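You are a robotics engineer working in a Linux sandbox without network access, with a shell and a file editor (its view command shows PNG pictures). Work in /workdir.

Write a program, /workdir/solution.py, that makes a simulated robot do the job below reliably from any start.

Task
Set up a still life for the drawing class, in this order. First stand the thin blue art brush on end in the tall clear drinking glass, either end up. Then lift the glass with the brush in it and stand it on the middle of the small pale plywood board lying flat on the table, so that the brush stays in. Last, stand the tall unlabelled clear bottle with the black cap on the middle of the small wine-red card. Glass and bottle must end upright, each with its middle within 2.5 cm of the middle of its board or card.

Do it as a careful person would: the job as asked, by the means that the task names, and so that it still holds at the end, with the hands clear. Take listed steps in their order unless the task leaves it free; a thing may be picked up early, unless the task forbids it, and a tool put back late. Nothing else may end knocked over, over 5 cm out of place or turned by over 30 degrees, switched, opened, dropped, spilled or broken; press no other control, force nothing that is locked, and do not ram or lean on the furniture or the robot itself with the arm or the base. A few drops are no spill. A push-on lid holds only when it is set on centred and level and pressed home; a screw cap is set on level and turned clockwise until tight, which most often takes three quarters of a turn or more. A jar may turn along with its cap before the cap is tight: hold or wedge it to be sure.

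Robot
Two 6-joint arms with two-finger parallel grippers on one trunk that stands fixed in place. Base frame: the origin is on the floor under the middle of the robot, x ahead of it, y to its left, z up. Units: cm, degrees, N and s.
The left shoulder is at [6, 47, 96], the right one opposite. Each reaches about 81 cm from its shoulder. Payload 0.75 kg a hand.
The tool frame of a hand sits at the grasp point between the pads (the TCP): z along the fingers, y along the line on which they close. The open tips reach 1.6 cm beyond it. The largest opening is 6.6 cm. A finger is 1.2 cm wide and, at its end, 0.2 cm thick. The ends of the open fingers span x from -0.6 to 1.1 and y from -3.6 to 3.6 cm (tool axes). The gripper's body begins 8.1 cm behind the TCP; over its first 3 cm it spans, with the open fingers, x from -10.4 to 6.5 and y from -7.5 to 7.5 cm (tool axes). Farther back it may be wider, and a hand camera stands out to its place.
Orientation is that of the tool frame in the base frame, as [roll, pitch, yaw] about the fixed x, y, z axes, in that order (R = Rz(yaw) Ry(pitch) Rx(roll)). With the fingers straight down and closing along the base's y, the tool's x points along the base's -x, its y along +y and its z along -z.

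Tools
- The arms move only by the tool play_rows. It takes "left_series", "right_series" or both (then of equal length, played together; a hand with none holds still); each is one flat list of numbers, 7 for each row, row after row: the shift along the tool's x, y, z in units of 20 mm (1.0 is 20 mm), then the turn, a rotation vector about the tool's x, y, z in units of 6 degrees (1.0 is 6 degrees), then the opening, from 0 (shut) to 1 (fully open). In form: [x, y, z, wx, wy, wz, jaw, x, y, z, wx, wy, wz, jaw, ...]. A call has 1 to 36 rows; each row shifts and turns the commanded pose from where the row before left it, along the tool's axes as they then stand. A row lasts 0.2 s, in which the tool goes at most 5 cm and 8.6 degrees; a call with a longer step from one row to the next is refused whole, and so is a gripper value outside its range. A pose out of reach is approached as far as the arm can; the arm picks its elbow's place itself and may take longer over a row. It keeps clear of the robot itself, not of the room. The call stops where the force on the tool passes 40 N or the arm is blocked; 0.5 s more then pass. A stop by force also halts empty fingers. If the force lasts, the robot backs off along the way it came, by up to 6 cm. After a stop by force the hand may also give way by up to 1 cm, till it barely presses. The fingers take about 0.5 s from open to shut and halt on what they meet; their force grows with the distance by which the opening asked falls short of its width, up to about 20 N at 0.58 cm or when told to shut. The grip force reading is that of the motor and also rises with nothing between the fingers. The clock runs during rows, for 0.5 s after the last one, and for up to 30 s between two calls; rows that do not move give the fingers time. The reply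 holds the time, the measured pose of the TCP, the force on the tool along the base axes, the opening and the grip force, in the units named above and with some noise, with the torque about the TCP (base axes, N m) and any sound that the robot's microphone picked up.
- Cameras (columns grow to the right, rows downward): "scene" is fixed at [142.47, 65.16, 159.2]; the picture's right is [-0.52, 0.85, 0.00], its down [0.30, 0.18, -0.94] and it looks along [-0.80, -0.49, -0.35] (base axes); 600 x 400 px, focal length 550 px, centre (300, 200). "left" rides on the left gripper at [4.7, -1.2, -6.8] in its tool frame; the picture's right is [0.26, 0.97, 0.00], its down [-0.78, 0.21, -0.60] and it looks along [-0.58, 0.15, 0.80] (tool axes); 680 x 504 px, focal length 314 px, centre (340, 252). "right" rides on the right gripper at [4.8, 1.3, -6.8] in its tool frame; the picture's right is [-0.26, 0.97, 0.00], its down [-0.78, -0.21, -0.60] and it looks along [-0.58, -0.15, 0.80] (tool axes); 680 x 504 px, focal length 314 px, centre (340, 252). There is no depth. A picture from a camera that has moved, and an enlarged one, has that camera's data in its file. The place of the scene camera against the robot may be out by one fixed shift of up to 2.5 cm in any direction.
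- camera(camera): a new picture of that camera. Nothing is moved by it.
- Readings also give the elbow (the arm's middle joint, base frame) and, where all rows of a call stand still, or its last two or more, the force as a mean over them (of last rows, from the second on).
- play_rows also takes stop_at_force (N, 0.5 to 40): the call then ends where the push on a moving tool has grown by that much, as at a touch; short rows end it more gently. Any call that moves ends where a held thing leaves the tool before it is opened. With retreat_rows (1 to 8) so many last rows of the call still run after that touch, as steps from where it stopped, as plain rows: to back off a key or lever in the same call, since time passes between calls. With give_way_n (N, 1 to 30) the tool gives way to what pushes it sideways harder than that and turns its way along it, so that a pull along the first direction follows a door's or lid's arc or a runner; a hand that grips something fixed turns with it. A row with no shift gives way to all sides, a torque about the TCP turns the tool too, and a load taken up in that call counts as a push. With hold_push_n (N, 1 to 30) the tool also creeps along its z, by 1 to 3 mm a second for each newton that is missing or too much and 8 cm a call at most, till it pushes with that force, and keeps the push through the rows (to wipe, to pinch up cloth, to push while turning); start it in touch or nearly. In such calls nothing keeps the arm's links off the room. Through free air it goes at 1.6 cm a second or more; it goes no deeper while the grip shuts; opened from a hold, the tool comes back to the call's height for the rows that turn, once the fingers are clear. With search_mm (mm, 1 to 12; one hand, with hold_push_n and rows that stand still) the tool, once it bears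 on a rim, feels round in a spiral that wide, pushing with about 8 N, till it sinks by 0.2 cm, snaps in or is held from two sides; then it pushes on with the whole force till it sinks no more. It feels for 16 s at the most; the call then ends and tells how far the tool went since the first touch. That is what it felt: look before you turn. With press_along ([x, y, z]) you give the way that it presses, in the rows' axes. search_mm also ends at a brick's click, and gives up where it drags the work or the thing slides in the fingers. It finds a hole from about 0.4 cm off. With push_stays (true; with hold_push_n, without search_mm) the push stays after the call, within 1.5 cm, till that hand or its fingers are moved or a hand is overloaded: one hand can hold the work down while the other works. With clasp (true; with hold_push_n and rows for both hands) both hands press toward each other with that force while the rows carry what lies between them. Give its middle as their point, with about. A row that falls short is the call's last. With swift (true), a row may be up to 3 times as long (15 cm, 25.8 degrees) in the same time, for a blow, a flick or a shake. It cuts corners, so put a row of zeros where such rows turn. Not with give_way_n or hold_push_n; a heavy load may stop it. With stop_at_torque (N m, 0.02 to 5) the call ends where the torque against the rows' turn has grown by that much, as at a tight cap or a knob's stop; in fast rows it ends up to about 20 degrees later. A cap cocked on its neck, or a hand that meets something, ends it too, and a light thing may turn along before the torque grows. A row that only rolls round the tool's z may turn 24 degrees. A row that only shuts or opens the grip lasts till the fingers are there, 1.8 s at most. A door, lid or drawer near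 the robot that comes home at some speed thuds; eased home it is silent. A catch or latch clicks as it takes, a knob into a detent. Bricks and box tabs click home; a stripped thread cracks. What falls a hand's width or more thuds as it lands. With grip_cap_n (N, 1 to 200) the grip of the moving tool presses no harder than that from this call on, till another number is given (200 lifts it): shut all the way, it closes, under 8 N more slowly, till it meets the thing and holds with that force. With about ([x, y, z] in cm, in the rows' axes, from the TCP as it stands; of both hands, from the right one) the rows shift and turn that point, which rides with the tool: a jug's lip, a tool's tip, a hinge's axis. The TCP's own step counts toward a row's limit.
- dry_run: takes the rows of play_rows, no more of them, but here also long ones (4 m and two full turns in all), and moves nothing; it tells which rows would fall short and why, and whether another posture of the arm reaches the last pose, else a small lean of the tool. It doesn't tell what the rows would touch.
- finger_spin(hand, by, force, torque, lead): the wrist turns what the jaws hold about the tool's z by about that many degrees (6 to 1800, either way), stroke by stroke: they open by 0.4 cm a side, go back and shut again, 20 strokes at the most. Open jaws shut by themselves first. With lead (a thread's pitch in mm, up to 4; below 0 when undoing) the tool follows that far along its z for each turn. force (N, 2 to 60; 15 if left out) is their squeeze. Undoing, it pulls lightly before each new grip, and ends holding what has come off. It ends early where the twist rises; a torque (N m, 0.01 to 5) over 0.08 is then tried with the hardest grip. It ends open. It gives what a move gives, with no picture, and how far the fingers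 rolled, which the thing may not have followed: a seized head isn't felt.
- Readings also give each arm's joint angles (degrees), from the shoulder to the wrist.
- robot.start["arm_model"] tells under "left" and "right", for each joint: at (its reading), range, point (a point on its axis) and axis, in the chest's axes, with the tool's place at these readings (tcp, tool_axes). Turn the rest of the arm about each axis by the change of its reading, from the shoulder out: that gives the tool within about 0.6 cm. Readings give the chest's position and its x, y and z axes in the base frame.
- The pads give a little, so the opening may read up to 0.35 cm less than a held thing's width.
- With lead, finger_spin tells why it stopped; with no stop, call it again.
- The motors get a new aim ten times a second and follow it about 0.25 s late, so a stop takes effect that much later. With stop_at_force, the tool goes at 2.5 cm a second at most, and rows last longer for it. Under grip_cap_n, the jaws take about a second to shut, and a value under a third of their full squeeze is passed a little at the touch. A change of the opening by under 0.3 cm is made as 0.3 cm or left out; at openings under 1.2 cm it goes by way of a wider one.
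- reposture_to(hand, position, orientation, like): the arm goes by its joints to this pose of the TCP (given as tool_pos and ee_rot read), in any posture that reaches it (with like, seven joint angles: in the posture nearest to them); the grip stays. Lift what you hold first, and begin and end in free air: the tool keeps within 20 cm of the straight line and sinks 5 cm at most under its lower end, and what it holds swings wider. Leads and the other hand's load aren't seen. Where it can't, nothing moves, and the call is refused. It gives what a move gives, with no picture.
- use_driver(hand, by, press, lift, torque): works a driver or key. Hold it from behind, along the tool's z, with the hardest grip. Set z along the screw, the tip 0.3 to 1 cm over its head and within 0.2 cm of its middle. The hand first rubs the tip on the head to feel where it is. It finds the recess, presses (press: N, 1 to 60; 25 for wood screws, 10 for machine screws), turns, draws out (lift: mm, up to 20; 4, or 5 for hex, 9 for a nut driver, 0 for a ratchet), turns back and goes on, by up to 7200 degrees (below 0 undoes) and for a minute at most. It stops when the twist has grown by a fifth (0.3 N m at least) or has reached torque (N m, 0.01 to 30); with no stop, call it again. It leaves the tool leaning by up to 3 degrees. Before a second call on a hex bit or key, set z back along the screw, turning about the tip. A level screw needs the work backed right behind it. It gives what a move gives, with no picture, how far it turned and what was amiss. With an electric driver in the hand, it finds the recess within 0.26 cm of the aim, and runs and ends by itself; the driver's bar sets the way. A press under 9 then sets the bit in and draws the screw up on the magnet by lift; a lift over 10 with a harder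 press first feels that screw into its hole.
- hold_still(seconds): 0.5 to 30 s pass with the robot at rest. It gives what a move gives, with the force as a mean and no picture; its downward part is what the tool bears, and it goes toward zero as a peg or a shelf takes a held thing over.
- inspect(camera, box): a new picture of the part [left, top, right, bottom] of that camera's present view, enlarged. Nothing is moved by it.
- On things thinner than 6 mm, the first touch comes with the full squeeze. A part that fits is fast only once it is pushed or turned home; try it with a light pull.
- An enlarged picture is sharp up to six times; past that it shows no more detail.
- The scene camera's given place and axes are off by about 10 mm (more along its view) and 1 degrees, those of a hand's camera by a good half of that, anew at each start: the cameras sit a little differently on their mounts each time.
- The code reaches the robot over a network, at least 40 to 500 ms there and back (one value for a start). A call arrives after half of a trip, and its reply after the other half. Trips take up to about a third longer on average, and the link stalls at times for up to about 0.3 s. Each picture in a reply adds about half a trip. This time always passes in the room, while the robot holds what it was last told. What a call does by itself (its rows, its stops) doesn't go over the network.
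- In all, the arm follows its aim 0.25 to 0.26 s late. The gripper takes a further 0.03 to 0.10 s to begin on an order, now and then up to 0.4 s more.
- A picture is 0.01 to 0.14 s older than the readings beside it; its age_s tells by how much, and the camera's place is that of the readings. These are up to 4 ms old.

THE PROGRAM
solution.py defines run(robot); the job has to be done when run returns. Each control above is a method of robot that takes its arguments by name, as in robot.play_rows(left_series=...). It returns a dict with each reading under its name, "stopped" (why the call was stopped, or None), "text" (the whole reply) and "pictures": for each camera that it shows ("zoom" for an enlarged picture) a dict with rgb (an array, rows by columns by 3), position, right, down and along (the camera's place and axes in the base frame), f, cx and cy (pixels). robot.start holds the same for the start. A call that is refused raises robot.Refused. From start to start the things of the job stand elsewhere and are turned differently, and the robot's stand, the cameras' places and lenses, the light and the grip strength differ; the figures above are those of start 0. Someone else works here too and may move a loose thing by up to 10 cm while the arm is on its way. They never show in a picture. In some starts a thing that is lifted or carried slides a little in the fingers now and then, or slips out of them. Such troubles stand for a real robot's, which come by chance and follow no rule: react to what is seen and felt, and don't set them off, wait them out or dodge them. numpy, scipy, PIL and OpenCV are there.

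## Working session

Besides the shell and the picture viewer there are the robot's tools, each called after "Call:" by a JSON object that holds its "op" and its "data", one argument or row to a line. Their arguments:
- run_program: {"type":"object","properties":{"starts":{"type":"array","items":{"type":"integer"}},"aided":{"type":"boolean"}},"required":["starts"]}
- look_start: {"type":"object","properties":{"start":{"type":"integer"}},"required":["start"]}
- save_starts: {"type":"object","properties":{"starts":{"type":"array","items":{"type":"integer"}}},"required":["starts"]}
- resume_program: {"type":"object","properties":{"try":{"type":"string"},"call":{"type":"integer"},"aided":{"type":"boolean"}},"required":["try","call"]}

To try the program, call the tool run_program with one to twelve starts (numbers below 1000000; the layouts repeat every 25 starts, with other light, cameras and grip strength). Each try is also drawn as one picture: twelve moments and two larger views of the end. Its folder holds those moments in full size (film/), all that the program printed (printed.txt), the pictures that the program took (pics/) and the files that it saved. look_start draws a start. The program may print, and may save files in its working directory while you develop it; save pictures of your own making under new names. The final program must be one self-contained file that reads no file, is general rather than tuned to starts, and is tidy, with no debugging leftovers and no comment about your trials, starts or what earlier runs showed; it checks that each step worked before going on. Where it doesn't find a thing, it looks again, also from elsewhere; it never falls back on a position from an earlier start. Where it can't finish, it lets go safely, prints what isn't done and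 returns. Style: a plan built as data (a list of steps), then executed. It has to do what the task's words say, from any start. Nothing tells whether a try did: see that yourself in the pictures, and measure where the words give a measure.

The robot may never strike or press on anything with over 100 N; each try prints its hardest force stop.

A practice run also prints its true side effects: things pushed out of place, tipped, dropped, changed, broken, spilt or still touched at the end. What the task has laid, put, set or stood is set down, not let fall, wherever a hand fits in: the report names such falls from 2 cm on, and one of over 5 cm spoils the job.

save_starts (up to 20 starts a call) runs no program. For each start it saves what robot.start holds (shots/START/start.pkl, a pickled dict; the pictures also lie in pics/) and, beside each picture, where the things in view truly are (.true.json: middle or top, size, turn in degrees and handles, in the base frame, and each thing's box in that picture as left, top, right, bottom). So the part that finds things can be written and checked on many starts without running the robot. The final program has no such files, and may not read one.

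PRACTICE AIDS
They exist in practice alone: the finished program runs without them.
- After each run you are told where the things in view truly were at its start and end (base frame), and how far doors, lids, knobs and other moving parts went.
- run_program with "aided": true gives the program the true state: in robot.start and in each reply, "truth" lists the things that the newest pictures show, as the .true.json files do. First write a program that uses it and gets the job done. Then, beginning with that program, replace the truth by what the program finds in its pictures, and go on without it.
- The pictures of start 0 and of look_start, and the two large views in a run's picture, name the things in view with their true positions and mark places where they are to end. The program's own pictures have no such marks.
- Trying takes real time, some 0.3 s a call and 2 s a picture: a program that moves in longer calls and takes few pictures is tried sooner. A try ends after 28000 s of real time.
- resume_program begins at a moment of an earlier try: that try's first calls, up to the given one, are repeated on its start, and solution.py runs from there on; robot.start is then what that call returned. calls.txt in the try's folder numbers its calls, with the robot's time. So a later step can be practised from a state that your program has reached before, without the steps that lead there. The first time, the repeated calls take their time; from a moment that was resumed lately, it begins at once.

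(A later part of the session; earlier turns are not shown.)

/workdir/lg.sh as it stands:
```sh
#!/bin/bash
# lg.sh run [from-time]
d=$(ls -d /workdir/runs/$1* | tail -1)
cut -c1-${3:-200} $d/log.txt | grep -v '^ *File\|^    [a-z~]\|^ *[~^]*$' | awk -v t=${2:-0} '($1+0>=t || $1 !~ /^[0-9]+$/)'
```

```bash
cd /workdir; ./lg.sh 012_start1 0 170 | grep -v "touch\| [rl] to" 
```

```text
    0 DO stand the brush in the glass
    3   v0 board wide 0.76 [58.5  -1.55 92.56] lean [-0.9 -0.1] place [57.8 -1.6 92. ]  true [54.8  0.5 90.9]
    3   v0 card wide 0.50 [49.31 21.54 89.87] lean [0.  0.4] place [49.3 21.8 90.2] NO true [44.8 22.9 90.1]
    3   v0 glass wide 0.85 [ 45.72 -22.54 105.34] lean [-1.2  0.4] place [ 45.1 -22.3 105. ]  true [ 44.5 -21.1  97.5]
    3   v0 bottle wide 0.30 [ 80.89  26.48 113.7 ] lean [-0.7 -0.6] place [ 80.7  26.3 112.3] NO true [ 67.5  33.1 101.4]
    3   v0 brush wide 0.95 [ 66.1  -26.37  89.7 ] lean [0.8 0.3] place [ 66.7 -26.2  90.3]  true [ 60.5 -25.5  90.5]
   12   v1 card wide 0.63 [47.11 23.13 89.73] lean [-0. -1.] place [47.1 22.4 89.9] NO true [44.8 22.9 90.1]
   12   v1 bottle wide 0.76 [ 69.17  33.66 113.37] lean [-1.  -1.2] place [ 68.8  33.2 112.7]  true [ 67.5  33.1 101.4]
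   21   v2 card wide 0.68 [46.13 26.07 91.64] lean [-1.3 -1. ] place [45.2 25.3 90.7] NO true [44.8 22.9 90.1]
   28   v3 card wide 0.97 [45.17 23.71 88.85] lean [-0.1 -1.8] place [45.1 22.3 89.1]  true [44.8 22.9 90.1]
   35 brush grip right BrushGrip(end=-1, length=16.0, tilt=15, roll=8)
   44   v4 brush near 0.79 [ 64.28 -24.7   89.86] lean [0.9 0.5] place [ 64.6 -24.5  90.2]  true [ 60.5 -25.5  90.5]
   47   v5 settle brush 0.81 [ 63.82 -24.21  90.16] yaw -155.8 lean [0.7 0.1] true [ 60.5 -25.5  90.5]
   49 right jaw 2.6 -> 2.58 [ 56.26 -29.12  95.83]
   51   v6 settle brush 0.80 [ 63.67 -24.    90.24] yaw -155.6 lean [ 0.6 -0.1] true [ 60.5 -25.5  90.5]
   59 right jaw 1.5 -> 1.46 [ 56.76 -27.43  91.8 ]
   60 right jaw 0 -> 0.71 [ 56.75 -27.43  91.75]
   63 STOP call 25 stopped in row 8 (right hand): the held thing left the tool; the commanded pose is now the measured one | clock: 63.3 left_tool_pos: [29.74, 47.06, 115
   63 TROUBLE the right arm was stopped: stopped in row 8 (right hand): the held thing left the tool; the commanded pose is now the measured one
   65 right jaw 0 -> 0.0 [ 56.75 -27.42  99.42]
   67 right jaw 6.6 -> 6.56 [ 56.75 -27.42  99.42]
   73 CHECK stand the brush in the glass
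   76   v7 glass near 0.84 [ 45.71 -22.31 104.4 ] lean [-0.1  2. ] place [ 45.7 -21.6 105.1]  true [ 44.5 -21.1  97.5]
   82   v8 glass near 0.86 [ 44.25 -19.05 107.15] lean [-3.2 -1.3] place [ 43.2 -19.5 105.9]  true [ 44.5 -21.1  97.5]
   82   v[8, 7] brush 0.00 ends [[48.7, -24.1, 113.5], [45.8, -20.9, 91.4]] true [ 58.3 -25.5  90.4]
   86   v9 glass near 0.80 [ 44.48 -18.14 106.56] lean [-3.4 -1. ] place [ 43.8 -18.3 105.3]  true [ 44.5 -21.1  97.5]
   86   v[9, 7] brush 0.00 ends [[45.6, -26.5, 113.5], [47.4, -21.8, 91.6]] true [ 58.3 -25.5  90.4]
   86   v[9, 8] brush 0.04 ends [[47.6, -25.0, 113.9], [47.2, -21.8, 91.6]] true [ 58.3 -25.5  90.4]
   86   -> False
   86 DO stand the brush in the glass
   90   v10 brush wide 0.89 [ 64.63 -23.13  90.68] lean [-0.3 -0.1] place [ 64.4 -23.2  90.5]  true [ 58.3 -25.5  90.4]
   90 brush grip right BrushGrip(end=-1, length=16.0, tilt=5, roll=8)
  100   v11 brush near 0.71 [ 62.05 -24.69  90.13] lean [0.5 0.3] place [ 62.2 -24.6  90.2]  true [ 58.3 -25.5  90.4]
  103   v12 settle brush 0.81 [ 61.6  -24.25  90.07] yaw -153.5 lean [0.7 0.1] true [ 58.3 -25.5  90.4]
  105 right jaw 2.6 -> 2.55 [ 55.15 -29.1   95.8 ]
  107   v13 settle brush 0.81 [ 61.46 -24.08  90.15] yaw -153.3 lean [ 0.6 -0.1] true [ 58.3 -25.5  90.4]
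  115 right jaw 1.5 -> 1.53 [ 54.98 -27.73  91.6 ]
  117 right jaw 0 -> 0.68 [ 54.98 -27.73  91.53]
  137   v14 glass near 0.88 [ 45.14 -20.75 103.95] lean [-0.9 -1.1] place [ 44.8 -21.2 104.5]  true [ 44.5 -21.1  97.5]
  151   v15 glass near 0.84 [ 43.17 -22.58 106.39] lean [-1.9  0.9] place [ 42.4 -22.2 105.4]  true [ 44.5 -21.1  97.5]
  151   v[15, 14] brush 0.53 ends [[46.5, -23.5, 108.8], [47.0, -21.5, 131.2]] true [ 46.3 -21.1 120.1]
  155   v16 glass near 0.85 [ 43.2  -22.57 106.41] lean [-2.1  0.8] place [ 42.4 -22.2 105.4]  true [ 44.5 -21.1  97.5]
  169   v17 glass near 0.89 [ 45.15 -20.7  104.01] lean [-0.8 -1.2] place [ 44.8 -21.2 104.6]  true [ 44.5 -21.1  97.5]
  169   v[17, 16] brush 0.59 ends [[45.1, -22.1, 107.3], [46.6, -19.6, 129.6]] true [ 45.4 -19.6 118.4]
  178 right jaw 2.6 -> 2.58 [ 44.4  -21.11 107.08]
  183 right jaw 6.6 -> 6.6 [ 40.86 -28.25 111.46]
  183 CHECK stand the brush in the glass
  185   v18 glass near 0.82 [ 43.7  -22.47 103.21] lean [2.  2.5] place [ 44.5 -21.5 104.4]  true [ 44.5 -21.1  97.5]
  191   v19 glass near 0.84 [ 45.43 -21.18 106.92] lean [-3.5  0.5] place [ 44.2 -21.  105.6]  true [ 44.5 -21.1  97.5]
  191   v[19, 18] brush 0.81 ends [[45.2, -24.7, 91.2], [45.4, -17.6, 112.5]] true [ 44.7 -19.9 102. ]
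  191   -> True
  191 DO stand the glass on the board
  198 move glass right 67 69
  204   v20 glass near 0.81 [ 43.16 -21.2  102.81] lean [2.4 2.3] place [ 43.7 -20.7 103.8]  true [ 44.5 -21.1  97.5]
  208   v21 glass near 0.87 [ 43.21 -20.59 103.14] lean [1.8 2. ] place [ 43.4 -20.4 103.7]  true [ 44.5 -21.1  97.5]
  210   v22 glass near 0.67 [ 42.97 -19.85 103.5 ] lean [0.6 2. ] place [ 43.  -19.8 103.9]  true [ 44.5 -21.1  97.5]
  212   v23 glass near 0.64 [ 41.94 -21.7  103.79] lean [2.4 1.4] place [ 42.  -21.7 104.1]  true [ 44.5 -21.1  97.5]
  214   v24 glass near 0.63 [ 43.02 -20.56 102.22] lean [1.1 0.6] place [ 43.1 -20.5 102.4]  true [ 44.5 -21.1  97.5]
  216   v25 glass near 0.60 [ 43.06 -19.43 101.71] lean [ 1.8 -0.2] place [ 43.1 -19.4 101.8]  true [ 44.5 -21.1  97.5]
  221 right jaw 0 -> 6.09 [ 42.74 -19.59  98.19]
  231   v26 board near 0.97 [55.43  1.28 90.37] lean [-0.5 -2. ] place [55.1  0.1 91.2]  true [54.8  0.5 90.9]
  243   v27 board near 0.93 [55.43  1.28 90.42] lean [-0.5 -1.9] place [55.1  0.2 91.2]  true [54.8  0.5 90.9]
  243   v27 glass near 0.68 [ 61.66  -3.08 108.66] lean [0.7 1. ] place [ 61.9  -2.8 108.3]  true [ 58.8  -1.9 100.7]
  247   v28 board near 0.97 [55.43  1.3  90.43] lean [-0.5 -1.9] place [55.2  0.2 91.2]  true [54.8  0.5 90.9]
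  247   v28 glass near 0.69 [ 58.11  -1.4  108.84] lean [0.8 1. ] place [ 58.4  -1.1 108.4]  true [ 55.1  -0.1 100.9]
  262 right jaw 6.6 -> 6.6 [ 53.89   0.28 100.19]
  266 CHECK stand the brush in the glass
  268   v29 glass near 0.92 [ 55.37  -0.54 105.69] lean [-0.6 -1.6] place [ 55.2  -1.1 106.3]  true [54.9 -1.1 99.3]
  275   v30 glass near 0.72 [ 55.11  -1.65 108.28] lean [-2.5 -0.1] place [ 54.4  -1.7 107.2]  true [54.9 -1.1 99.3]
  275   v30 glass wide 0.67 [ 61.22  -5.67 103.67] lean [ 1.3 -0.8] place [ 61.7  -5.9 104.6] NO true [54.9 -1.1 99.3]
  275   v[30, 29] brush 0.46 ends [[55.8, -2.1, 92.9], [51.4, 4.7, 113.9]] true [ 54.6   0.2 103.8]
  275   -> True
  275 CHECK stand the glass on the board
  280   v31 board near 0.89 [54.69 -0.1  89.56] lean [0.5 3.1] place [54.9  1.7 91. ]  true [54.8  0.5 90.9]
  280   v31 glass near 0.84 [ 58.01  -3.84 107.11] lean [ 0.4 -0.4] place [ 58.1  -4.  106.9]  true [54.9 -1.1 99.3]
  280   -> False
  280 DO stand the glass on the board
  284 move glass right 12 13
  297   v32 glass near 0.59 [ 53.44  -1.45 105.22] lean [1.  3.3] place [ 53.6  -0.8 105.9]  true [54.9 -1.1 99.3]
  300   v33 glass near 0.57 [ 53.82   0.41 106.42] lean [-0.5 -4.6] place [ 53.8   0.  105.9]  true [54.9 -1.1 99.3]
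  303   v34 glass near 0.60 [ 54.74   1.64 105.06] lean [6.  2.7] place [ 55.    1.8 106.2]  true [54.9 -1.1 99.3]
  305   v35 glass near 0.58 [ 53.77   0.59 103.67] lean [ 1.2 -2.6] place [ 53.8   0.4 103.8]  true [54.9 -1.  99.3]
  307   v36 glass near 0.59 [ 53.41   0.85 102.81] lean [-3.3 -1.8] place [ 53.3   0.8 102.3]  true [54.9 -1.1 99.3]
  309   v37 glass near 0.55 [ 54.64   1.41 101.47] lean [4.1 1. ] place [ 54.8   1.5 102.3] NO true [54.9 -1.1 99.3]
  309 TROUBLE the glass isn't where it was
  317 CHECK stand the brush in the glass
  323   v38 glass wide 0.87 [ 55.83  -0.5  105.22] lean [-0.9 -0.2] place [ 55.4  -0.6 105.2]  true [54.9 -1.1 99.3]
  327   v39 glass near 0.48 [ 61.63  -3.79 106.11] lean [0.7 0.1] place [ 61.8  -3.8 106.5] NO true [54.9 -1.1 99.3]
  327   v39 glass wide 0.56 [ 78.2   38.99 103.29] lean [1.6 0.2] place [ 78.8  39.1 104.8] NO true [54.9 -1.1 99.3]
  336   v40 glass near 0.75 [ 55.9   -1.79 107.49] lean [-1.9 -0.1] place [ 55.4  -1.8 106.9]  true [54.9 -1.1 99.3]
  336   v40 glass wide 0.63 [ 75.78  16.75 106.47] lean [-0.9 -1. ] place [ 75.5  16.4 105.2] NO true [54.9 -1.1 99.3]
  345   v41 glass near 0.79 [ 54.35  -1.21 104.24] lean [1.5 3.1] place [ 54.7  -0.5 105.8]  true [54.9 -1.1 99.3]
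  345   v[41, 40] brush 0.77 ends [[57.1, -2.6, 93.0], [53.0, 3.8, 114.2]] true [ 54.5   0.2 103.8]
  345   -> True
  345 CHECK stand the glass on the board
  348   v42 board near 0.90 [54.7  -0.11 89.6 ] lean [0.4 3.1] place [54.9  1.6 91. ]  true [54.8  0.5 90.9]
  348   v42 glass near 0.87 [ 58.    -3.74 107.02] lean [ 0.3 -0.3] place [ 58.1  -3.8 106.9]  true [54.9 -1.1 99.3]
  348   -> False
  348 DO stand the glass on the board
  354 move glass right 12 13
  367   v43 glass near 0.56 [ 53.7   -1.18 104.86] lean [1.8 2.3] place [ 54.1  -0.7 105.6] NO true [54.9 -1.1 99.3]
  367 TROUBLE the glass isn't where it was
  376 CHECK stand the brush in the glass
  382   v44 glass wide 0.88 [ 55.81  -0.46 105.23] lean [-0.9 -0.1] place [ 55.4  -0.5 105.1]  true [54.9 -1.1 99.3]
  385   v45 glass near 0.72 [ 54.55   0.62 108.64] lean [-2.6 -1.3] place [ 53.7   0.2 107.6]  true [54.9 -1.1 99.3]
  385   v45 glass wide 0.54 [ 71.9   29.83 104.7 ] lean [ 0.8 -0.4] place [ 72.2  29.7 105. ] NO true [54.9 -1.1 99.3]
  394   v46 glass near 0.74 [ 56.    -1.92 107.01] lean [-1.8  0.4] place [ 55.5  -1.8 106.8]  true [54.9 -1.1 99.3]
  394   v46 glass wide 0.63 [ 70.6  31.4 103.5] lean [0.3 1.2] place [ 70.7  31.8 104.8] NO true [54.9 -1.1 99.3]
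  394   v[46, 45] brush 0.48 ends [[57.1, -2.4, 92.9], [53.0, 3.6, 114.2]] true [ 54.5   0.2 103.8]
  394   -> True
  394 CHECK stand the glass on the board
  398   v47 board near 0.91 [56.95  0.48 91.74] lean [-1.  1.] place [56.4  1.  91.9]  true [54.8  0.5 90.9]
  398   v47 glass near 0.66 [ 57.15  -3.88 107.29] lean [-1.3 -0.7] place [ 56.8  -4.1 106.8]  true [54.9 -1.1 99.3]
  398   -> False
  398 DO stand the glass on the board
  405 move glass right 68 69
  412   v48 glass near 0.80 [ 53.95  -1.31 105.09] lean [1.3 2.4] place [ 54.2  -0.8 106. ]  true [54.9 -1.1 99.3]
  415   v49 glass near 0.75 [ 53.73  -0.65 105.33] lean [0.3 1.4] place [ 53.8  -0.5 105.7]  true [54.9 -1.1 99.3]
  418   v50 glass near 0.62 [ 53.56   0.01 104.5 ] lean [0.5 1.8] place [ 53.6   0.1 104.8]  true [54.9 -1.1 99.3]
  420   v51 glass near 0.59 [ 53.58  -0.66 103.66] lean [ 0.9 -0.8] place [ 53.6  -0.7 103.6]  true [54.9 -1.1 99.3]
  422   v52 glass near 0.63 [ 53.6    0.55 102.71] lean [1.5 4.8] place [ 53.7   0.7 103.6]  true [54.9 -1.1 99.3]
  424   v53 glass near 0.62 [ 53.47  -0.46 102.42] lean [-0.4 -3.4] place [ 53.5  -0.6 102. ]  true [54.9 -1.1 99.3]
  424 TROUBLE the hand won't line up with the glass
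  432 CHECK stand the brush in the glass
  434   v54 glass near 0.75 [ 53.89  -2.26 105.57] lean [0.2 1.6] place [ 54.   -1.8 106.3]  true [54.9 -1.1 99.3]
  434   v54 glass wide 0.72 [ 75.37  49.52 105.13] lean [-0.1 -0.1] place [ 75.3  49.5 105. ] NO true [54.9 -1.1 99.3]
  442   v55 glass near 0.57 [ 56.37  -0.73 109.88] lean [-3.3 -0.9] place [ 55.6  -1.  108.2]  true [54.9 -1.1 99.3]
  442   v55 glass wide 0.48 [ 77.07  24.95 104.98] lean [-0.2  0.3] place [ 77.   25.1 105. ] NO true [54.9 -1.1 99.3]
  442   v[55, 54] brush 0.55 ends [[55.3, -1.8, 92.6], [51.2, 4.5, 113.8]] true [ 54.5   0.2 103.8]
  442   -> True
  442 CHECK stand the glass on the board
  451   v56 board near 0.89 [54.73 -0.14 89.61] lean [0.6 3. ] place [55.1  1.5 91. ]  true [54.8  0.5 90.9]
  451   v56 glass near 0.85 [ 57.95  -3.71 107.02] lean [ 0.3 -0.2] place [ 58.   -3.8 106.9]  true [54.9 -1.1 99.3]
  451   -> False
  451 DO stand the glass on the board
  451 move glass right 12 13
  464   v57 glass near 0.48 [ 59.77  -3.21 106.81] lean [ 1.4 -3.1] place [ 60.   -3.7 107.1] NO true [54.9 -1.1 99.3]
  464 TROUBLE the glass isn't where it was
  473 CHECK stand the brush in the glass
  479   v58 glass wide 0.86 [ 55.83  -0.49 105.22] lean [-0.9 -0.2] place [ 55.4  -0.6 105.2]  true [54.9 -1.1 99.3]
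  483   v59 glass near 0.74 [ 54.51   0.63 108.67] lean [-2.7 -1.5] place [ 53.6   0.1 107.5]  true [54.9 -1.1 99.3]
  483   v59 glass wide 0.52 [ 71.63  29.59 104.85] lean [ 0.5 -0.2] place [ 71.8  29.5 105. ] NO true [54.9 -1.1 99.3]
  492   v60 glass near 0.75 [ 56.03  -1.92 107.06] lean [-1.6  0.2] place [ 55.6  -1.9 106.8]  true [54.9 -1.1 99.3]
  492   v60 glass wide 0.63 [ 69.41  32.65 103.34] lean [0.6 1.2] place [ 69.6  33.1 104.8] NO true [54.9 -1.1 99.3]
  492   v[60, 59] brush 0.48 ends [[57.1, -2.8, 92.9], [53.1, 3.7, 114.1]] true [ 54.5   0.2 103.8]
  492   -> True
  492 CHECK stand the glass on the board
  496   v61 board near 0.91 [56.95  0.48 91.73] lean [-0.9  1. ] place [56.4  1.  91.9]  true [54.8  0.5 90.9]
  496   v61 glass near 0.65 [ 57.14  -3.91 107.31] lean [-1.4 -0.7] place [ 56.8  -4.1 106.8]  true [54.9 -1.1 99.3]
  496   -> False
```

```bash
cd /workdir && ./lg.sh 012_start6 0 170 | grep -B12 -A22 "STOP" | cut -c1-150 | head -120; cat runs/012_start1/calls.txt | sed -n 50,75p | tr '\n' ';'
```

```text
   22   v3 settle brush 0.81 [ 62.54 -22.75  90.52] yaw -137.8 lean [ 0.2 -0.3] true [ 59.8 -24.8  90.5]
   24 right jaw 2.6 -> 2.59 [ 57.17 -30.52  96.17]
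   26     r to [ 57.03 -28.97  93.64] off [-0.01  0.13 -0.1 ]  
   26   v4 settle brush 0.80 [ 62.43 -22.61  90.54] yaw -137.5 lean [ 0.2 -0.4] true [ 59.8 -24.8  90.5]
   28     r to [ 57.25 -28.34  93.07] off [ 0.01 -0.1   0.01]  
   29     r to [ 57.13 -28.22  92.49] off [-0.01  0.08 -0.01] touch 
   30     r to [ 57.08 -28.15  92.2 ] off [0.04 0.09 0.05] touch 
   32     r to [ 57.02 -28.09  91.92] off [ 0.08 -0.01  0.1 ] touch 
   33     r to [ 56.97 -28.03  91.63] off [ 0.14 -0.08  0.38] touch 
   34     r to [ 56.91 -27.97  91.34] off [ 0.2  -0.14  0.66] touch 
   36 right jaw 1.5 -> 1.54 [ 57.16 -28.17  91.86]
   38 right jaw 0 -> 0.67 [ 57.19 -28.18  91.81]
   40 STOP call 21 stopped in row 8 (right hand): the held thing left the tool; the commanded pose is now the measured one | clock: 39.9 left_tool_pos
   40 TROUBLE the right arm was stopped: stopped in row 8 (right hand): the held thing left the tool; the commanded pose is now the measured one
   41 right jaw 0 -> 0.0 [ 57.22 -28.21  99.51]
   43 right jaw 6.6 -> 6.59 [ 57.22 -28.22  99.46]
   45     r to [ 57.18 -29.71 103.17] off [-0.09 -0.06 -0.4 ]  
   48     r to [ 57.05 -31.51 108.51] off [ 0.   -0.    0.01]  
   48 CHECK stand the brush in the glass
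   50     r to [ 41.79 -40.15 120.98] off [-0.15  0.14  0.26]  
   50   v5 glass near 0.89 [ 46.92 -25.82 104.97] lean [-0.1 -0.5] place [ 46.9 -26.  104.8]  true [ 46.  -25.1  97.5]
   57     r to [ 28.64 -27.41 117.72] off [-0.4  -0.22  0.13]  
   57   v6 glass near 0.91 [ 45.36 -23.5  106.54] lean [-2.2 -3.2] place [ 44.6 -24.6 105.4]  true [ 46.  -25.1  97.5]
   57   v[6, 5] brush 0.00 ends [[42.1, -26.5, 113.3], [47.0, -28.6, 91.4]] true [ 58.6 -25.6  90.5]
   61     r to [ 30.27 -14.62 114.44] off [ 0.35  0.17 -0.85]  
   61   v7 glass near 0.91 [ 46.   -23.34 105.74] lean [-2.6 -1.7] place [ 45.3 -23.8 105.1]  true [ 46.  -25.1  97.5]
   61   v[7, 5] brush 0.00 ends [[48.6, -24.0, 114.3], [49.1, -26.5, 91.9]] true [ 58.6 -25.6  90.5]
   61   v[7, 6] brush 0.06 ends [[44.3, -28.3, 113.9], [45.6, -28.5, 91.4]] true [ 58.6 -25.6  90.5]
   61   -> False
   61 DO stand the brush in the glass
   64     r to [ 29.23 -10.74 124.7 ] off [-0.14  0.08 -0.21]  
   64   v8 brush wide 0.91 [ 62.95 -21.44  90.9 ] lean [-0.5 -0.1] place [ 62.6 -21.5  90.6]  true [ 58.6 -25.6  90.5]
   64 brush grip right BrushGrip(end=-1, length=16.0, tilt=15, roll=24)
   74     r to [ 57.37 -35.03 102.36] off [ 0.62 -0.7   0.44]  
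   74   v9 brush near 0.69 [ 60.46 -24.63  90.31] lean [0.1 0.2] place [ 60.5 -24.6  90.4]  true [ 58.6 -25.6  90.5]
--
  114     l to [ 41.99  -2.45 123.3 ] off [ 0.33 -0.47 -1.02]  
  114   v13 glass near 0.90 [ 45.14 -24.75 105.99] lean [1.7 1.8] place [ 45.8 -24.1 105.3]  true [ 46.  -25.1  97.5]
  129     l to [ 23.21 -13.13 118.83] off [-0.1  -0.08 -1.  ]  
  129   v14 glass near 0.81 [ 46.44 -24.32 103.98] lean [2.  1.1] place [ 47.1 -24.  104.7]  true [ 46.  -25.1  97.5]
  129   v[14, 13] brush 0.59 ends [[48.3, -26.4, 108.2], [48.6, -24.5, 130.7]] true [ 48.  -24.5 119.3]
  132     r to [ 45.84 -25.09 124.49] off [-0.18  0.09  0.06]  w0.54
  133     l to [ 27.59 -10.83 123.3 ] off [ 0.1  -0.22 -0.72]  
  133   v15 glass near 0.89 [ 45.62 -24.38 104.36] lean [2.  1.3] place [ 46.4 -23.9 104.7]  true [ 46.  -25.1  97.5]
  147     l to [ 41.65  -0.19 118.83] off [0.01 0.06 0.38]  
  147   v16 glass near 0.86 [ 45.58 -25.   106.32] lean [1.7 2. ] place [ 46.1 -24.4 105.4]  true [ 46.  -25.1  97.5]
  147   v[16, 15] brush 0.60 ends [[46.3, -26.3, 107.5], [47.5, -23.9, 129.8]] true [ 46.5 -24.  118.5]
  150     r to [ 45.9  -25.02 124.57] off [ 0.17 -0.1  -0.18]  w0.54
  153 STOP call 65 stopped in row 7 (right hand): the held thing left the tool; the commanded pose is now the measured one | clock: 152.7 left_tool_po
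  153 TROUBLE the right arm was stopped: stopped in row 7 (right hand): the held thing left the tool; the commanded pose is now the measured one
  154 right jaw 0 -> 0.0 [ 45.92 -25.57 119.2 ]
  156 right jaw 6.6 -> 6.59 [ 45.89 -25.57 119.18]
  156 CHECK stand the brush in the glass
  158     r to [ 33.39 -38.53 117.72] off [-0.36  0.11  0.48]  
  158   v17 glass near 0.91 [ 45.52 -26.15 104.87] lean [ 1.4 -1.5] place [ 46.  -26.7 104.8]  true [ 46.  -25.1  97.5]
  165     r to [ 32.01 -24.38 120.98] off [-0.05  0.63 -0.82]  
  165   v18 glass near 0.93 [ 46.17 -24.82 106.25] lean [-3.  -1.4] place [ 45.1 -25.3 105.2]  true [ 46.  -25.1  97.5]
  165   v[18, 17] brush 0.15 ends [[42.0, -30.0, 112.2], [49.2, -24.7, 91.5]] true [ 55.  -15.8  91.3]
  172     r to [ 43.99 -47.85 110.82] off [ 0.09 -0.48 -0.16]  
  172   v19 glass near 0.71 [ 45.49 -25.56 103.62] lean [3.5 1. ] place [ 46.3 -25.3 104.2]  true [ 46.  -25.1  97.5]
  172   v19 glass wide 0.57 [ 69.87  -5.06 103.53] lean [0.5 1.1] place [ 70.   -4.8 104.7] NO true [ 46.  -25.1  97.5]
  172   v[19, 17] brush 0.00 ends [[49.2, -28.4, 91.4], [43.0, -29.3, 113.1]] true [ 55.  -15.8  91.3]
  172   v[19, 18] brush 0.00 ends [[45.2, -22.3, 113.6], [48.1, -26.2, 91.6]] true [ 55.  -15.8  91.3]
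  172   -> False
  172 DO stand the brush in the glass
  178     r to [ 41.74 -49.77 124.7 ] off [-0.12  0.    0.14]  
  178   v20 brush wide 0.69 [ 53.56 -20.05  91.25] lean [-0.3 -1. ] place [ 53.3 -20.8  90.6]  true [ 55.  -15.8  91.3]
  186     l to [ 30.03  47.02 115.75] off [0.04 0.01 0.9 ]  
  186 brush grip right BrushGrip(end=-1, length=17.8, tilt=-5, roll=24)
  191     r to [ 50.79  -9.1  103.46] off [-0.3   0.43 -1.11]  
  191   v21 brush near 0.74 [ 54.43 -19.2   89.33] lean [-0.1 -1.8] place [ 54.4 -19.9  89.8]  true [ 55.  -15.8  91.3]
50 113.5 s play_rows;51 115.2 s play_rows;52 116.8 s play_rows;53 119.1 s play_rows;54 127.1 s play_rows;55 130.4 s play_rows;56 131.7 s play_rows;57 137.2 s play_rows;58 137.4 s camera;59 145.8 s play_rows;60 151.1 s play_rows;61 151.2 s camera;62 154.0 s play_rows;63 155.3 s play_rows;64 155.4 s camera;65 163.9 s play_rows;66 169.2 s play_rows;67 169.3 s camera;68 171.6 s play_rows;69 175.4 s play_rows;70 178.0 s play_rows;71 180.9 s play_rows;72 182.6 s play_rows;73 184.7 s play_rows;74 184.9 s camera;75 191.4 s play_rows;
```

```bash
cd /workdir && OMP_NUM_THREADS=1 python3 sv.py 012_start1 21 22 23 32 33 39 49 50 57 -z 0.95 -c 3
```

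```text
(no output)
```

View /workdir/v/a.png

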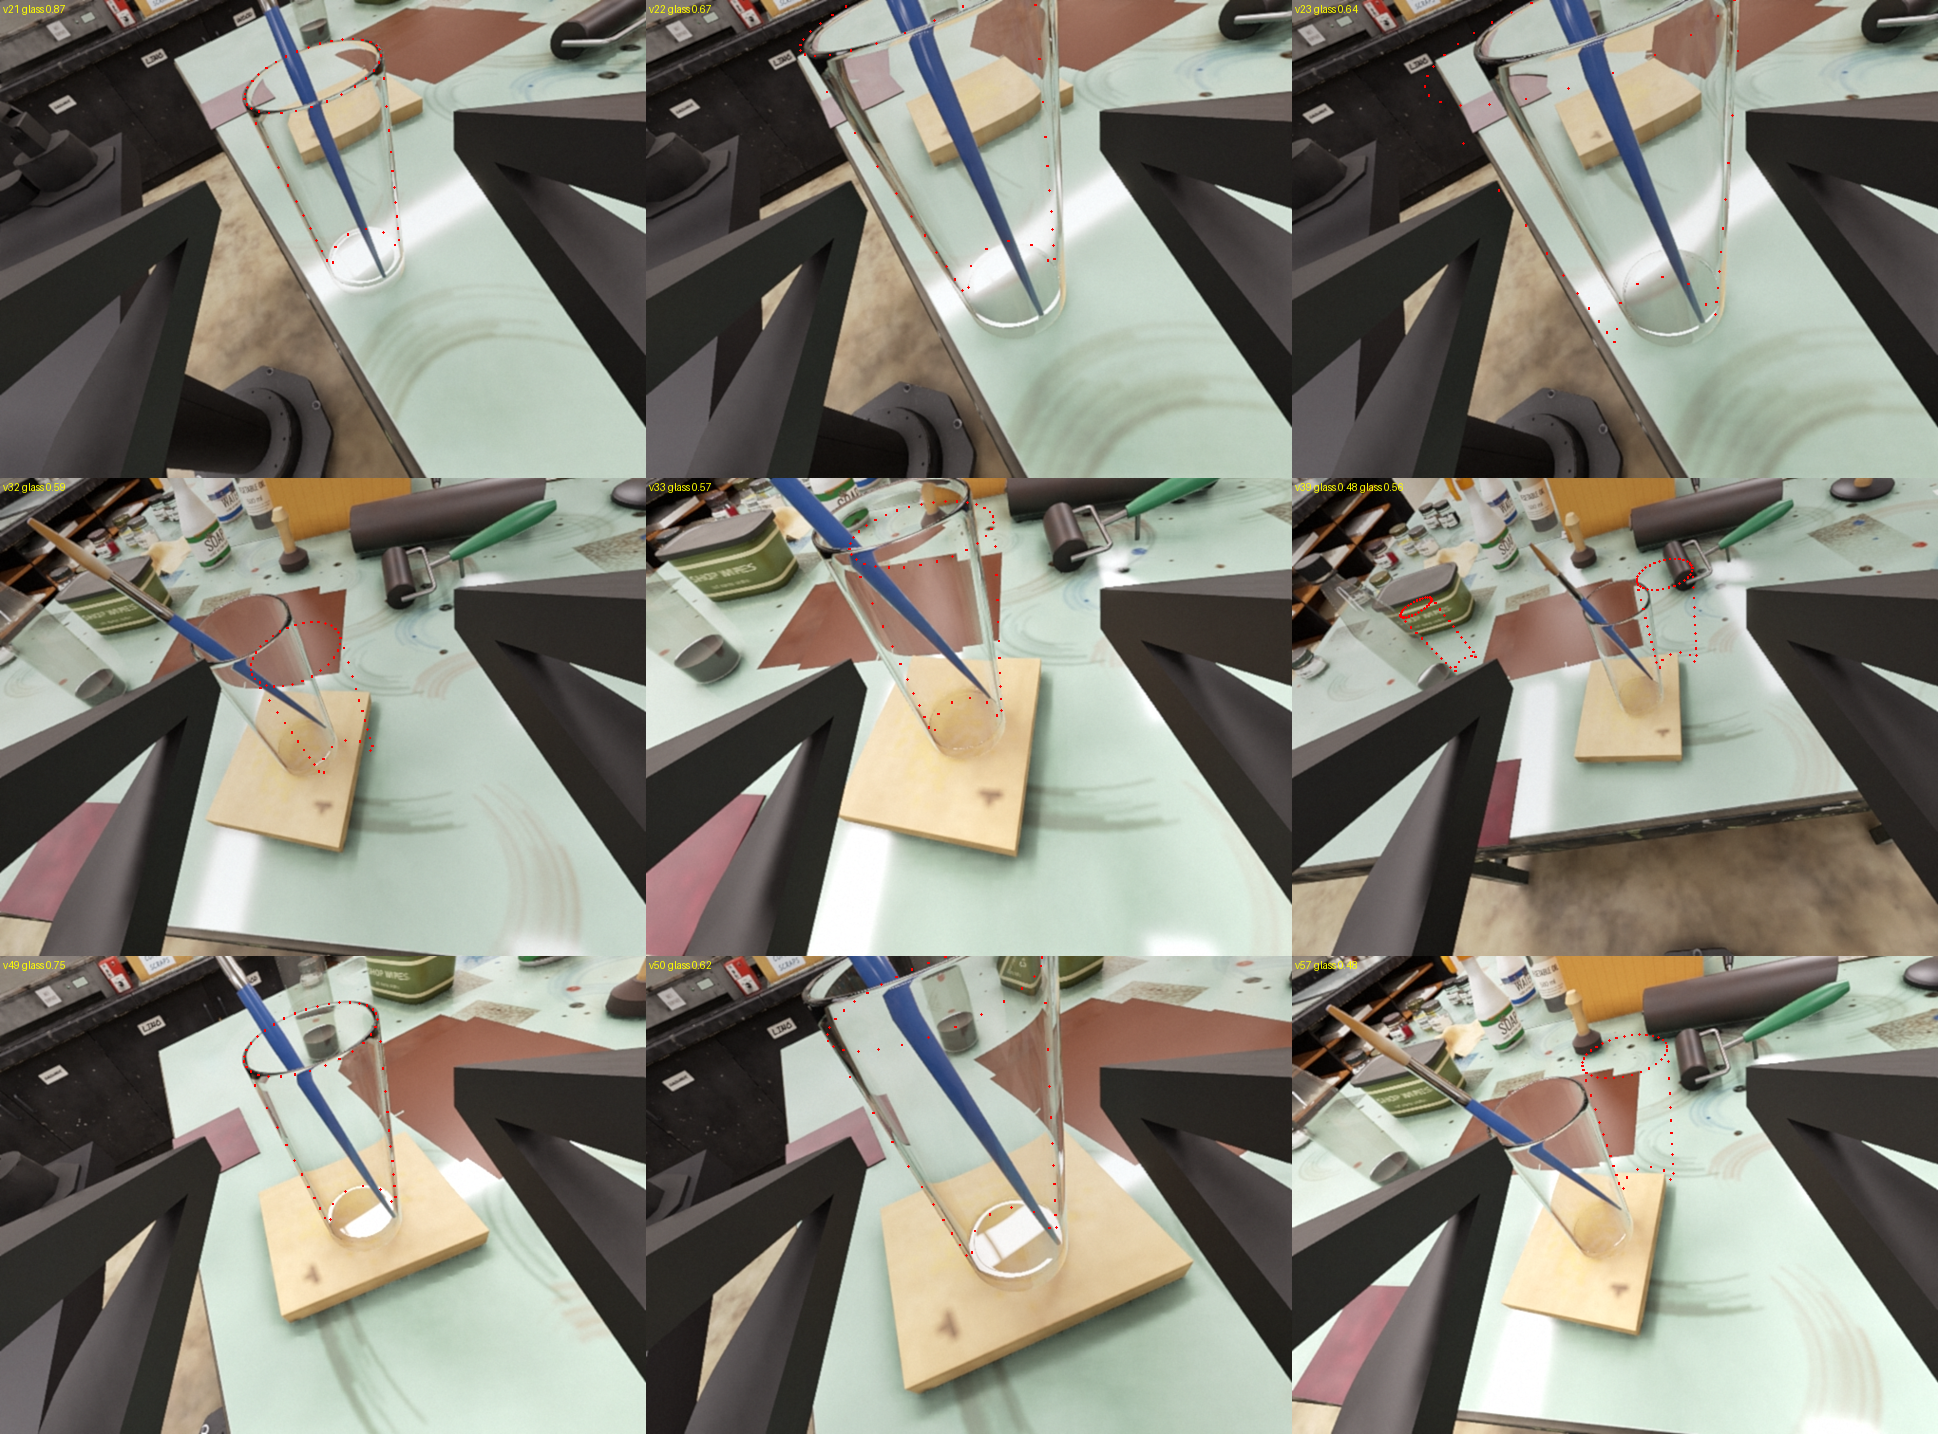

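```bash
cd /workdir && ls runs/012_start6/film | head -20; OMP_NUM_THREADS=1 python3 sv.py 012_start6 4 15 16 -z 1 -c 3; for s in 2 4 5 6; do echo == $s; ./lg.sh 012_start$s 0 150 | grep -B5 "TROUBLE" | grep -v "^--" | cut -c1-140| head -42; done
```

```text
00_0s.png
01_30s.png
02_48s.png
03_80s.png
04_103s.png
05_142s.png
06_172s.png
07_218s.png
08_258s.png
09_322s.png
10_379s.png
11_468s.png
== 2
  101     r to [ 30.74 -28.88 124.36] off [ 0.08  0.44 -0.36]  
  101   v9 glass near 0.93 [ 43.35 -32.09 105.43] lean [-0.7  0.6] place [ 43.1 -31.8 105.2]  true [ 43.6 -31.9  97.5]
  101   v[9, 8] brush 0.86 ends [[42.2, -34.4, 91.2], [45.4, -27.8, 112.5]] true [ 44.4 -30.9 102.1]
  101   -> True
  101 DO stand the glass on the board
  101 TROUBLE the left arm has no clear way
  140   v15 glass near 0.74 [ 44.28 -31.48 104.9 ] lean [0.3 0.6] place [ 44.3 -31.5 105. ]  true [ 43.6 -31.9  97.5]
  142     r to [ 40.13 -30.79 101.83] off [-0.05  0.04 -0.06]  
  142   v16 glass near 0.64 [ 44.06 -30.44 104.74] lean [-0.   2.8] place [ 44.1 -30.3 104.7]  true [ 43.6 -31.9  97.5]
  144     r to [ 39.88 -29.7  101.69] off [ 0.05 -0.07 -0.04]  
  144   v17 glass near 0.53 [ 42.79 -29.05 105.16] lean [0.9 1. ] place [ 42.8 -29.  105.3] NO true [ 43.6 -31.9  97.5]
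  144 TROUBLE the glass isn't where it was
  304   v43 glass near 0.86 [ 48.12  -3.39 107.17] lean [-0.1 -0.8] place [ 48.1  -3.6 106.9]  true [48.4 -3.3 99.3]
  304   -> True
  304 DO stand the bottle on the card
  309     r to [ 30.02 -46.97 115.76] off [-0.42  0.01  0.25]  
  314     l to [ 29.98  47.05 115.74] off [-0.12 -0.16  0.09]  
  314 TROUBLE no hand can bring the bottle to the card
  325   -> True
  325 CHECK stand the bottle on the card
  325   -> False
  325 DO stand the bottle on the card
  329     r to [ 30.02 -46.97 115.76] off [-0.19  0.09  0.55]  
  329 TROUBLE no hand can bring the bottle to the card
  342   -> True
  342 CHECK stand the bottle on the card
  342   -> False
  342 DO stand the bottle on the card
  347     r to [ 30.02 -46.97 115.76] off [-0.33 -0.02  0.45]  
  347 TROUBLE no hand can bring the bottle to the card
  358   -> True
  358 CHECK stand the bottle on the card
  358   -> False
  358 DO stand the bottle on the card
  363     r to [ 30.02 -46.97 115.76] off [-0.37  0.    0.44]  
  363 TROUBLE no hand can bring the bottle to the card
  374   -> True
  374 CHECK stand the bottle on the card
  374   -> False
  374 DO stand the bottle on the card
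  378     r to [ 30.02 -46.97 115.76] off [-0.22 -0.02  0.78]  
  378 TROUBLE no hand can bring the bottle to the card
== 4
   46     r to [ 59.89 -35.13  97.83] off [-0.02 -0.1  -0.03]  
   46   v5 settle brush 0.89 [ 62.33 -32.22  91.28] yaw 50.6 lean [-0.9 -1. ] true [ 64.  -30.1  90.5]
   48 right jaw 2.6 -> 2.61 [ 59.95 -35.18  97.74]
   49     r to [ 60.38 -34.58  94.53] off [-0.09  0.13 -0.19]  
   49   v6 settle brush 0.00 [ 62.33 -32.22  91.28] yaw 50.6 lean [-0.9 -1. ] true [ 66.4 -34.6  90.4]
   49 TROUBLE the brush isn't where it was
  100     r to [ 58.8  -39.52 103.36] off [ 0.01 -0.07  0.15]  
  100   v13 brush near 0.81 [ 64.31 -36.2   91.17] lean [-0.9 -0.6] place [ 64.  -36.4  90.9]  true [ 66.4 -34.6  90.4]
  100 brush grip right BrushGrip(end=-1, length=16.0, tilt=15, roll=0)
  103     r to [ 54.18 -45.59 103.49] off [ 0.01 -0.11 -0.39]  
  103   v14 brush near 0.77 [ 67.15 -34.41  90.06] lean [0.4 0.4] place [ 67.3 -34.3  90.3]  true [ 66.4 -34.6  90.4]
  103 TROUBLE found no steady way to the brush
== 5
   38     r to [ 63.45 -22.95  92.38] off [-0.12  0.11 -0.21] touch 
   39     r to [ 63.52 -22.9   92.1 ] off [-0.08  0.1   0.05] touch 
   41     r to [ 63.58 -22.84  91.81] off [-0.    0.15  0.38] touch 
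   43 right jaw 1.5 -> 1.54 [ 63.66 -22.65  92.04]
   45 right jaw 0 -> 0.68 [ 63.65 -22.63  92.01]
   45 TROUBLE the right arm can't get to [ 63. -23. 100.]
  117     r to [ 62.62 -21.39  92.64] off [-0.07 -0.16 -0.45] touch 
  119     r to [ 62.68 -21.34  92.35] off [-0.02 -0.16 -0.12] touch 
  120     r to [ 62.75 -21.29  92.06] off [-0.08 -0.22  0.1 ] touch 
  122 right jaw 1.5 -> 1.47 [ 62.87 -21.58  92.05]
  124 right jaw 0 -> 0.64 [ 62.87 -21.58  92.03]
  124 TROUBLE the right arm can't get to [ 62. -21. 100.]
  200     r to [ 63.8  -22.65  92.11] off [ 0.19 -0.16  0.28] touch 
  201     r to [ 63.86 -22.6   91.82] off [ 0.29 -0.15  0.58] touch 
  203     r to [ 63.92 -22.54  91.54] off [ 0.27 -0.2   0.82] touch 
  205 right jaw 1.5 -> 1.54 [ 64.27 -22.68  92.21]
  207 right jaw 0 -> 0.73 [ 64.31 -22.66  92.18]
  207 TROUBLE the right arm can't get to [ 64. -23. 100.]
  208 right jaw 0 -> 0.73 [ 64.31 -22.66  92.18]
  211 STOP call 96 stopped in row 9 (right hand): the held thing left the tool; the commanded pose is now the measured one | clock: 211.2 le
  211 TROUBLE the right arm was stopped: stopped in row 9 (right hand): the held thing left the tool; the commanded pose is now the measured
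== 6
   33     r to [ 56.97 -28.03  91.63] off [ 0.14 -0.08  0.38] touch 
   34     r to [ 56.91 -27.97  91.34] off [ 0.2  -0.14  0.66] touch 
   36 right jaw 1.5 -> 1.54 [ 57.16 -28.17  91.86]
   38 right jaw 0 -> 0.67 [ 57.19 -28.18  91.81]
   40 STOP call 21 stopped in row 8 (right hand): the held thing left the tool; the commanded pose is now the measured one | clock: 39.9 lef
   40 TROUBLE the right arm was stopped: stopped in row 8 (right hand): the held thing left the tool; the commanded pose is now the measured
  147     l to [ 41.65  -0.19 118.83] off [0.01 0.06 0.38]  
  147   v16 glass near 0.86 [ 45.58 -25.   106.32] lean [1.7 2. ] place [ 46.1 -24.4 105.4]  true [ 46.  -25.1  97.5]
  147   v[16, 15] brush 0.60 ends [[46.3, -26.3, 107.5], [47.5, -23.9, 129.8]] true [ 46.5 -24.  118.5]
  150     r to [ 45.9  -25.02 124.57] off [ 0.17 -0.1  -0.18]  w0.54
  153 STOP call 65 stopped in row 7 (right hand): the held thing left the tool; the commanded pose is now the measured one | clock: 152.7 le
  153 TROUBLE the right arm was stopped: stopped in row 7 (right hand): the held thing left the tool; the commanded pose is now the measured
  285     r to [ 35.21 -25.11 123.21] off [-0.18  0.97 -0.67]  
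  285   v29 glass near 0.87 [ 46.27 -25.07 105.96] lean [-2.1 -1. ] place [ 45.4 -25.5 105.4]  true [ 46.  -25.1  97.5]
  285   v[29, 28] brush 0.72 ends [[45.4, -28.7, 91.3], [47.8, -21.9, 112.6]] true [ 46.4 -23.8 102. ]
  285   -> True
  285 DO stand the glass on the board
  285 TROUBLE the left arm has no clear way
```

View /workdir/v/a.png

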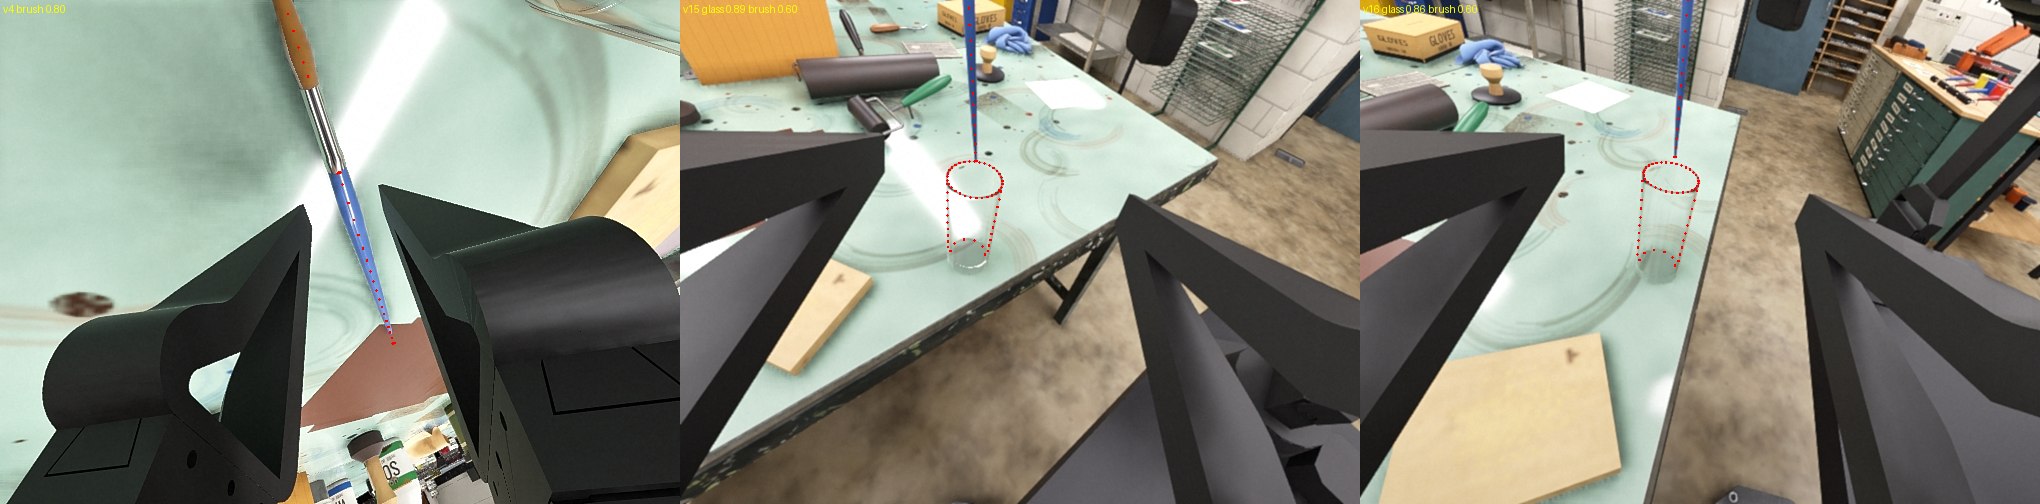

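```bash
cd /workdir && cat > solution.py <<'EOF'
import numpy as np
from scipy.spatial.transform import Rotation
def run(robot):
    r=robot.start
    R=Rotation.from_euler('xyz',r['right_ee_rot'],degrees=True).as_matrix()
    for k in range(9):
        p=robot.camera(camera='right'); t=[x for x in p['truth'] if x['name']=='art brush']
        print(k,r['right_tool_pos'],r['right_grip_width'],r['right_finger_force'],t and (t[0]['centre'],t[0]['foot_top_z']),r['stopped'])
        r=robot.play_rows(right_series=[*map(float,R.T@[0,0,0.35]),0,0,0,0]*2)
EOF
```

```text
(no output)
```

Call:
{"op": "resume_program", "data": {
  "try": "012_start1",
  "call": 24,
  "aided": true
}}

```text
start 1: the program ran to its end; ended at 73 s after 18 calls; force stops 0; side effects: none; picture: runs/013_start1/film.png
truly, at the start (base frame, cm): art brush middle [60.5, -25.5, 90.5], turned -154.0 degrees; tall glass middle [44.5, -21.1, 97.5], turned 18.0 degrees; rough plywood blank middle [54.8, 0.5, 90.9], turned -9.0 degrees; drawing ink bottle middle [67.5, 33.1, 101.4], turned 115.0 degrees; book cover board middle [44.8, 22.9, 90.1], turned -2.0 degrees; lid middle [67.5, 33.1, 112.3], turned 115.0 degrees
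truly, at the end (base frame, cm): art brush middle [59.0, -24.6, 90.4], turned -150.0 degrees; tall glass middle [44.5, -21.1, 97.5], turned 18.0 degrees; rough plywood blank middle [54.8, 0.5, 90.9], turned -9.0 degrees; drawing ink bottle middle [67.5, 33.1, 101.4], turned 115.0 degrees; book cover board middle [44.8, 22.9, 90.1], turned -2.0 degrees; lino brayer middle [82.9, -20.6, 94.0], turned -88.0 degrees; lino brayer roller middle [82.5, -11.4, 92.0], turned to -4.0 degrees (shut 0.0, open 360.0); lid middle [67.5, 33.1, 112.3], turned 115.0 degrees; wide brayer roller middle [95.5, -18.5, 93.6], turned to -1.5 degrees (shut 0.0, open 360.0)
truly, parts that move: lino brayer roller turns from 0 (shut) to 360 (open) degrees: -4 at the start, -4 to -4 on the way, -4 at the end; wide brayer roller turns from 0 (shut) to 360 (open) degrees: -1.5 at the start, -1.5 to -1.5 on the way, -1.5 at the end
0 [56.76, -27.42, 91.75] 0.71 32.8 ([60.6, -25.7, 90.5], [89.8, 91.3]) None
1 [56.44, -27.32, 91.96] 0.71 32.7 ([60.3, -25.5, 90.7], [90.2, 91.3]) None
2 [56.33, -27.3, 92.57] 0.71 33.0 ([60.1, -25.6, 91.3], [90.6, 91.9]) None
3 [56.35, -27.28, 93.55] 0.71 33.2 ([60.1, -25.5, 92.2], [91.5, 92.9]) None
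4 [56.31, -27.29, 94.45] 0.71 32.9 ([60.1, -25.5, 93.1], [92.3, 93.9]) None
5 [56.36, -27.23, 95.76] 0.71 32.9 ([60.1, -25.5, 94.4], [93.6, 95.3]) None
6 [56.53, -27.19, 97.3] 0.71 33.1 ([60.3, -25.4, 95.9], [95.1, 96.8]) None
7 [56.62, -27.16, 98.7] 0.0 26.3 ([59.0, -24.6, 90.4], [89.6, 91.2]) stopped in row 2 (right hand): the held thing left the tool; the commanded pose is now the measured one
8 [56.5, -27.14, 99.77] 0.0 26.2 ([59.0, -24.6, 90.4], [89.6, 91.2]) None
```

```bash
cd /workdir && cat > solution.py <<'EOF'
import numpy as np
from scipy.spatial.transform import Rotation
def run(robot):
    r=robot.start
    R=Rotation.from_euler('xyz',r['right_ee_rot'],degrees=True).as_matrix()
    for k in range(9):
        p=robot.camera(camera='left'); t=[x for x in p['truth'] if x['name']=='art brush']
        print(k,r['right_tool_pos'],r['right_grip_width'],t and (t[0]['centre'],t[0]['foot_top_z']),r['stopped'])
        if r['stopped']: break
        r=robot.play_rows(right_series=[*map(float,R.T@[-.012,-.02,-0.35]),0,0,0,0]*2)
EOF
```

```text
(no output)
```

Call:
{"op": "resume_program", "data": {
  "try": "012_start6",
  "call": 64,
  "aided": true
}}

```text
start 6: the program ran to its end; ended at 154 s after 7 calls; force stops 0; side effects: brush jar art brush3 was dropped, not set down; picture: runs/014_start6/film.png
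truly, at the start (base frame, cm): art brush middle [59.8, -24.8, 90.5], turned -133.0 degrees; tall glass middle [46.0, -25.1, 97.5], turned -56.0 degrees; rough plywood blank middle [52.5, -2.6, 90.9], turned 31.0 degrees; drawing ink bottle middle [54.1, 23.1, 101.4], turned -84.0 degrees; book cover board middle [47.0, 13.2, 90.1], turned -90.0 degrees; lid middle [54.1, 23.1, 112.3], turned -84.0 degrees
truly, at the end (base frame, cm): art brush middle [53.5, -12.8, 90.5], turned 44.0 degrees; tall glass middle [46.0, -25.1, 97.5], turned -56.0 degrees; rough plywood blank middle [52.5, -2.6, 90.9], turned 31.0 degrees; drawing ink bottle middle [54.1, 23.1, 101.4], turned -84.0 degrees; book cover board middle [47.0, 13.2, 90.1], turned -90.0 degrees; lid middle [54.1, 23.1, 112.3], turned -84.0 degrees
truly, parts that move: lino brayer roller turns from 0 (shut) to 360 (open) degrees: -4 at the start, -4 to -4 on the way, -4 at the end; wide brayer roller turns from 0 (shut) to 360 (open) degrees: -1.5 at the start, -1.5 to -1.5 on the way, -1.5 at the end
0 [46.06, -25.13, 124.39] 0.54 ([46.8, -24.2, 118.4], [107.2, 129.6]) None
1 [46.37, -25.19, 123.08] 0.54 ([47.2, -24.2, 117.0], [105.8, 128.2]) None
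2 [46.55, -25.21, 121.35] 0.0 ([51.7, -16.7, 102.5], [97.5, 107.5]) None
3 [46.55, -25.2, 121.34] 0.0 ([53.5, -12.8, 90.5], [90.0, 91.0]) stopped in row 1 (right hand): the held thing left the tool; the commanded pose is now the measured one
```

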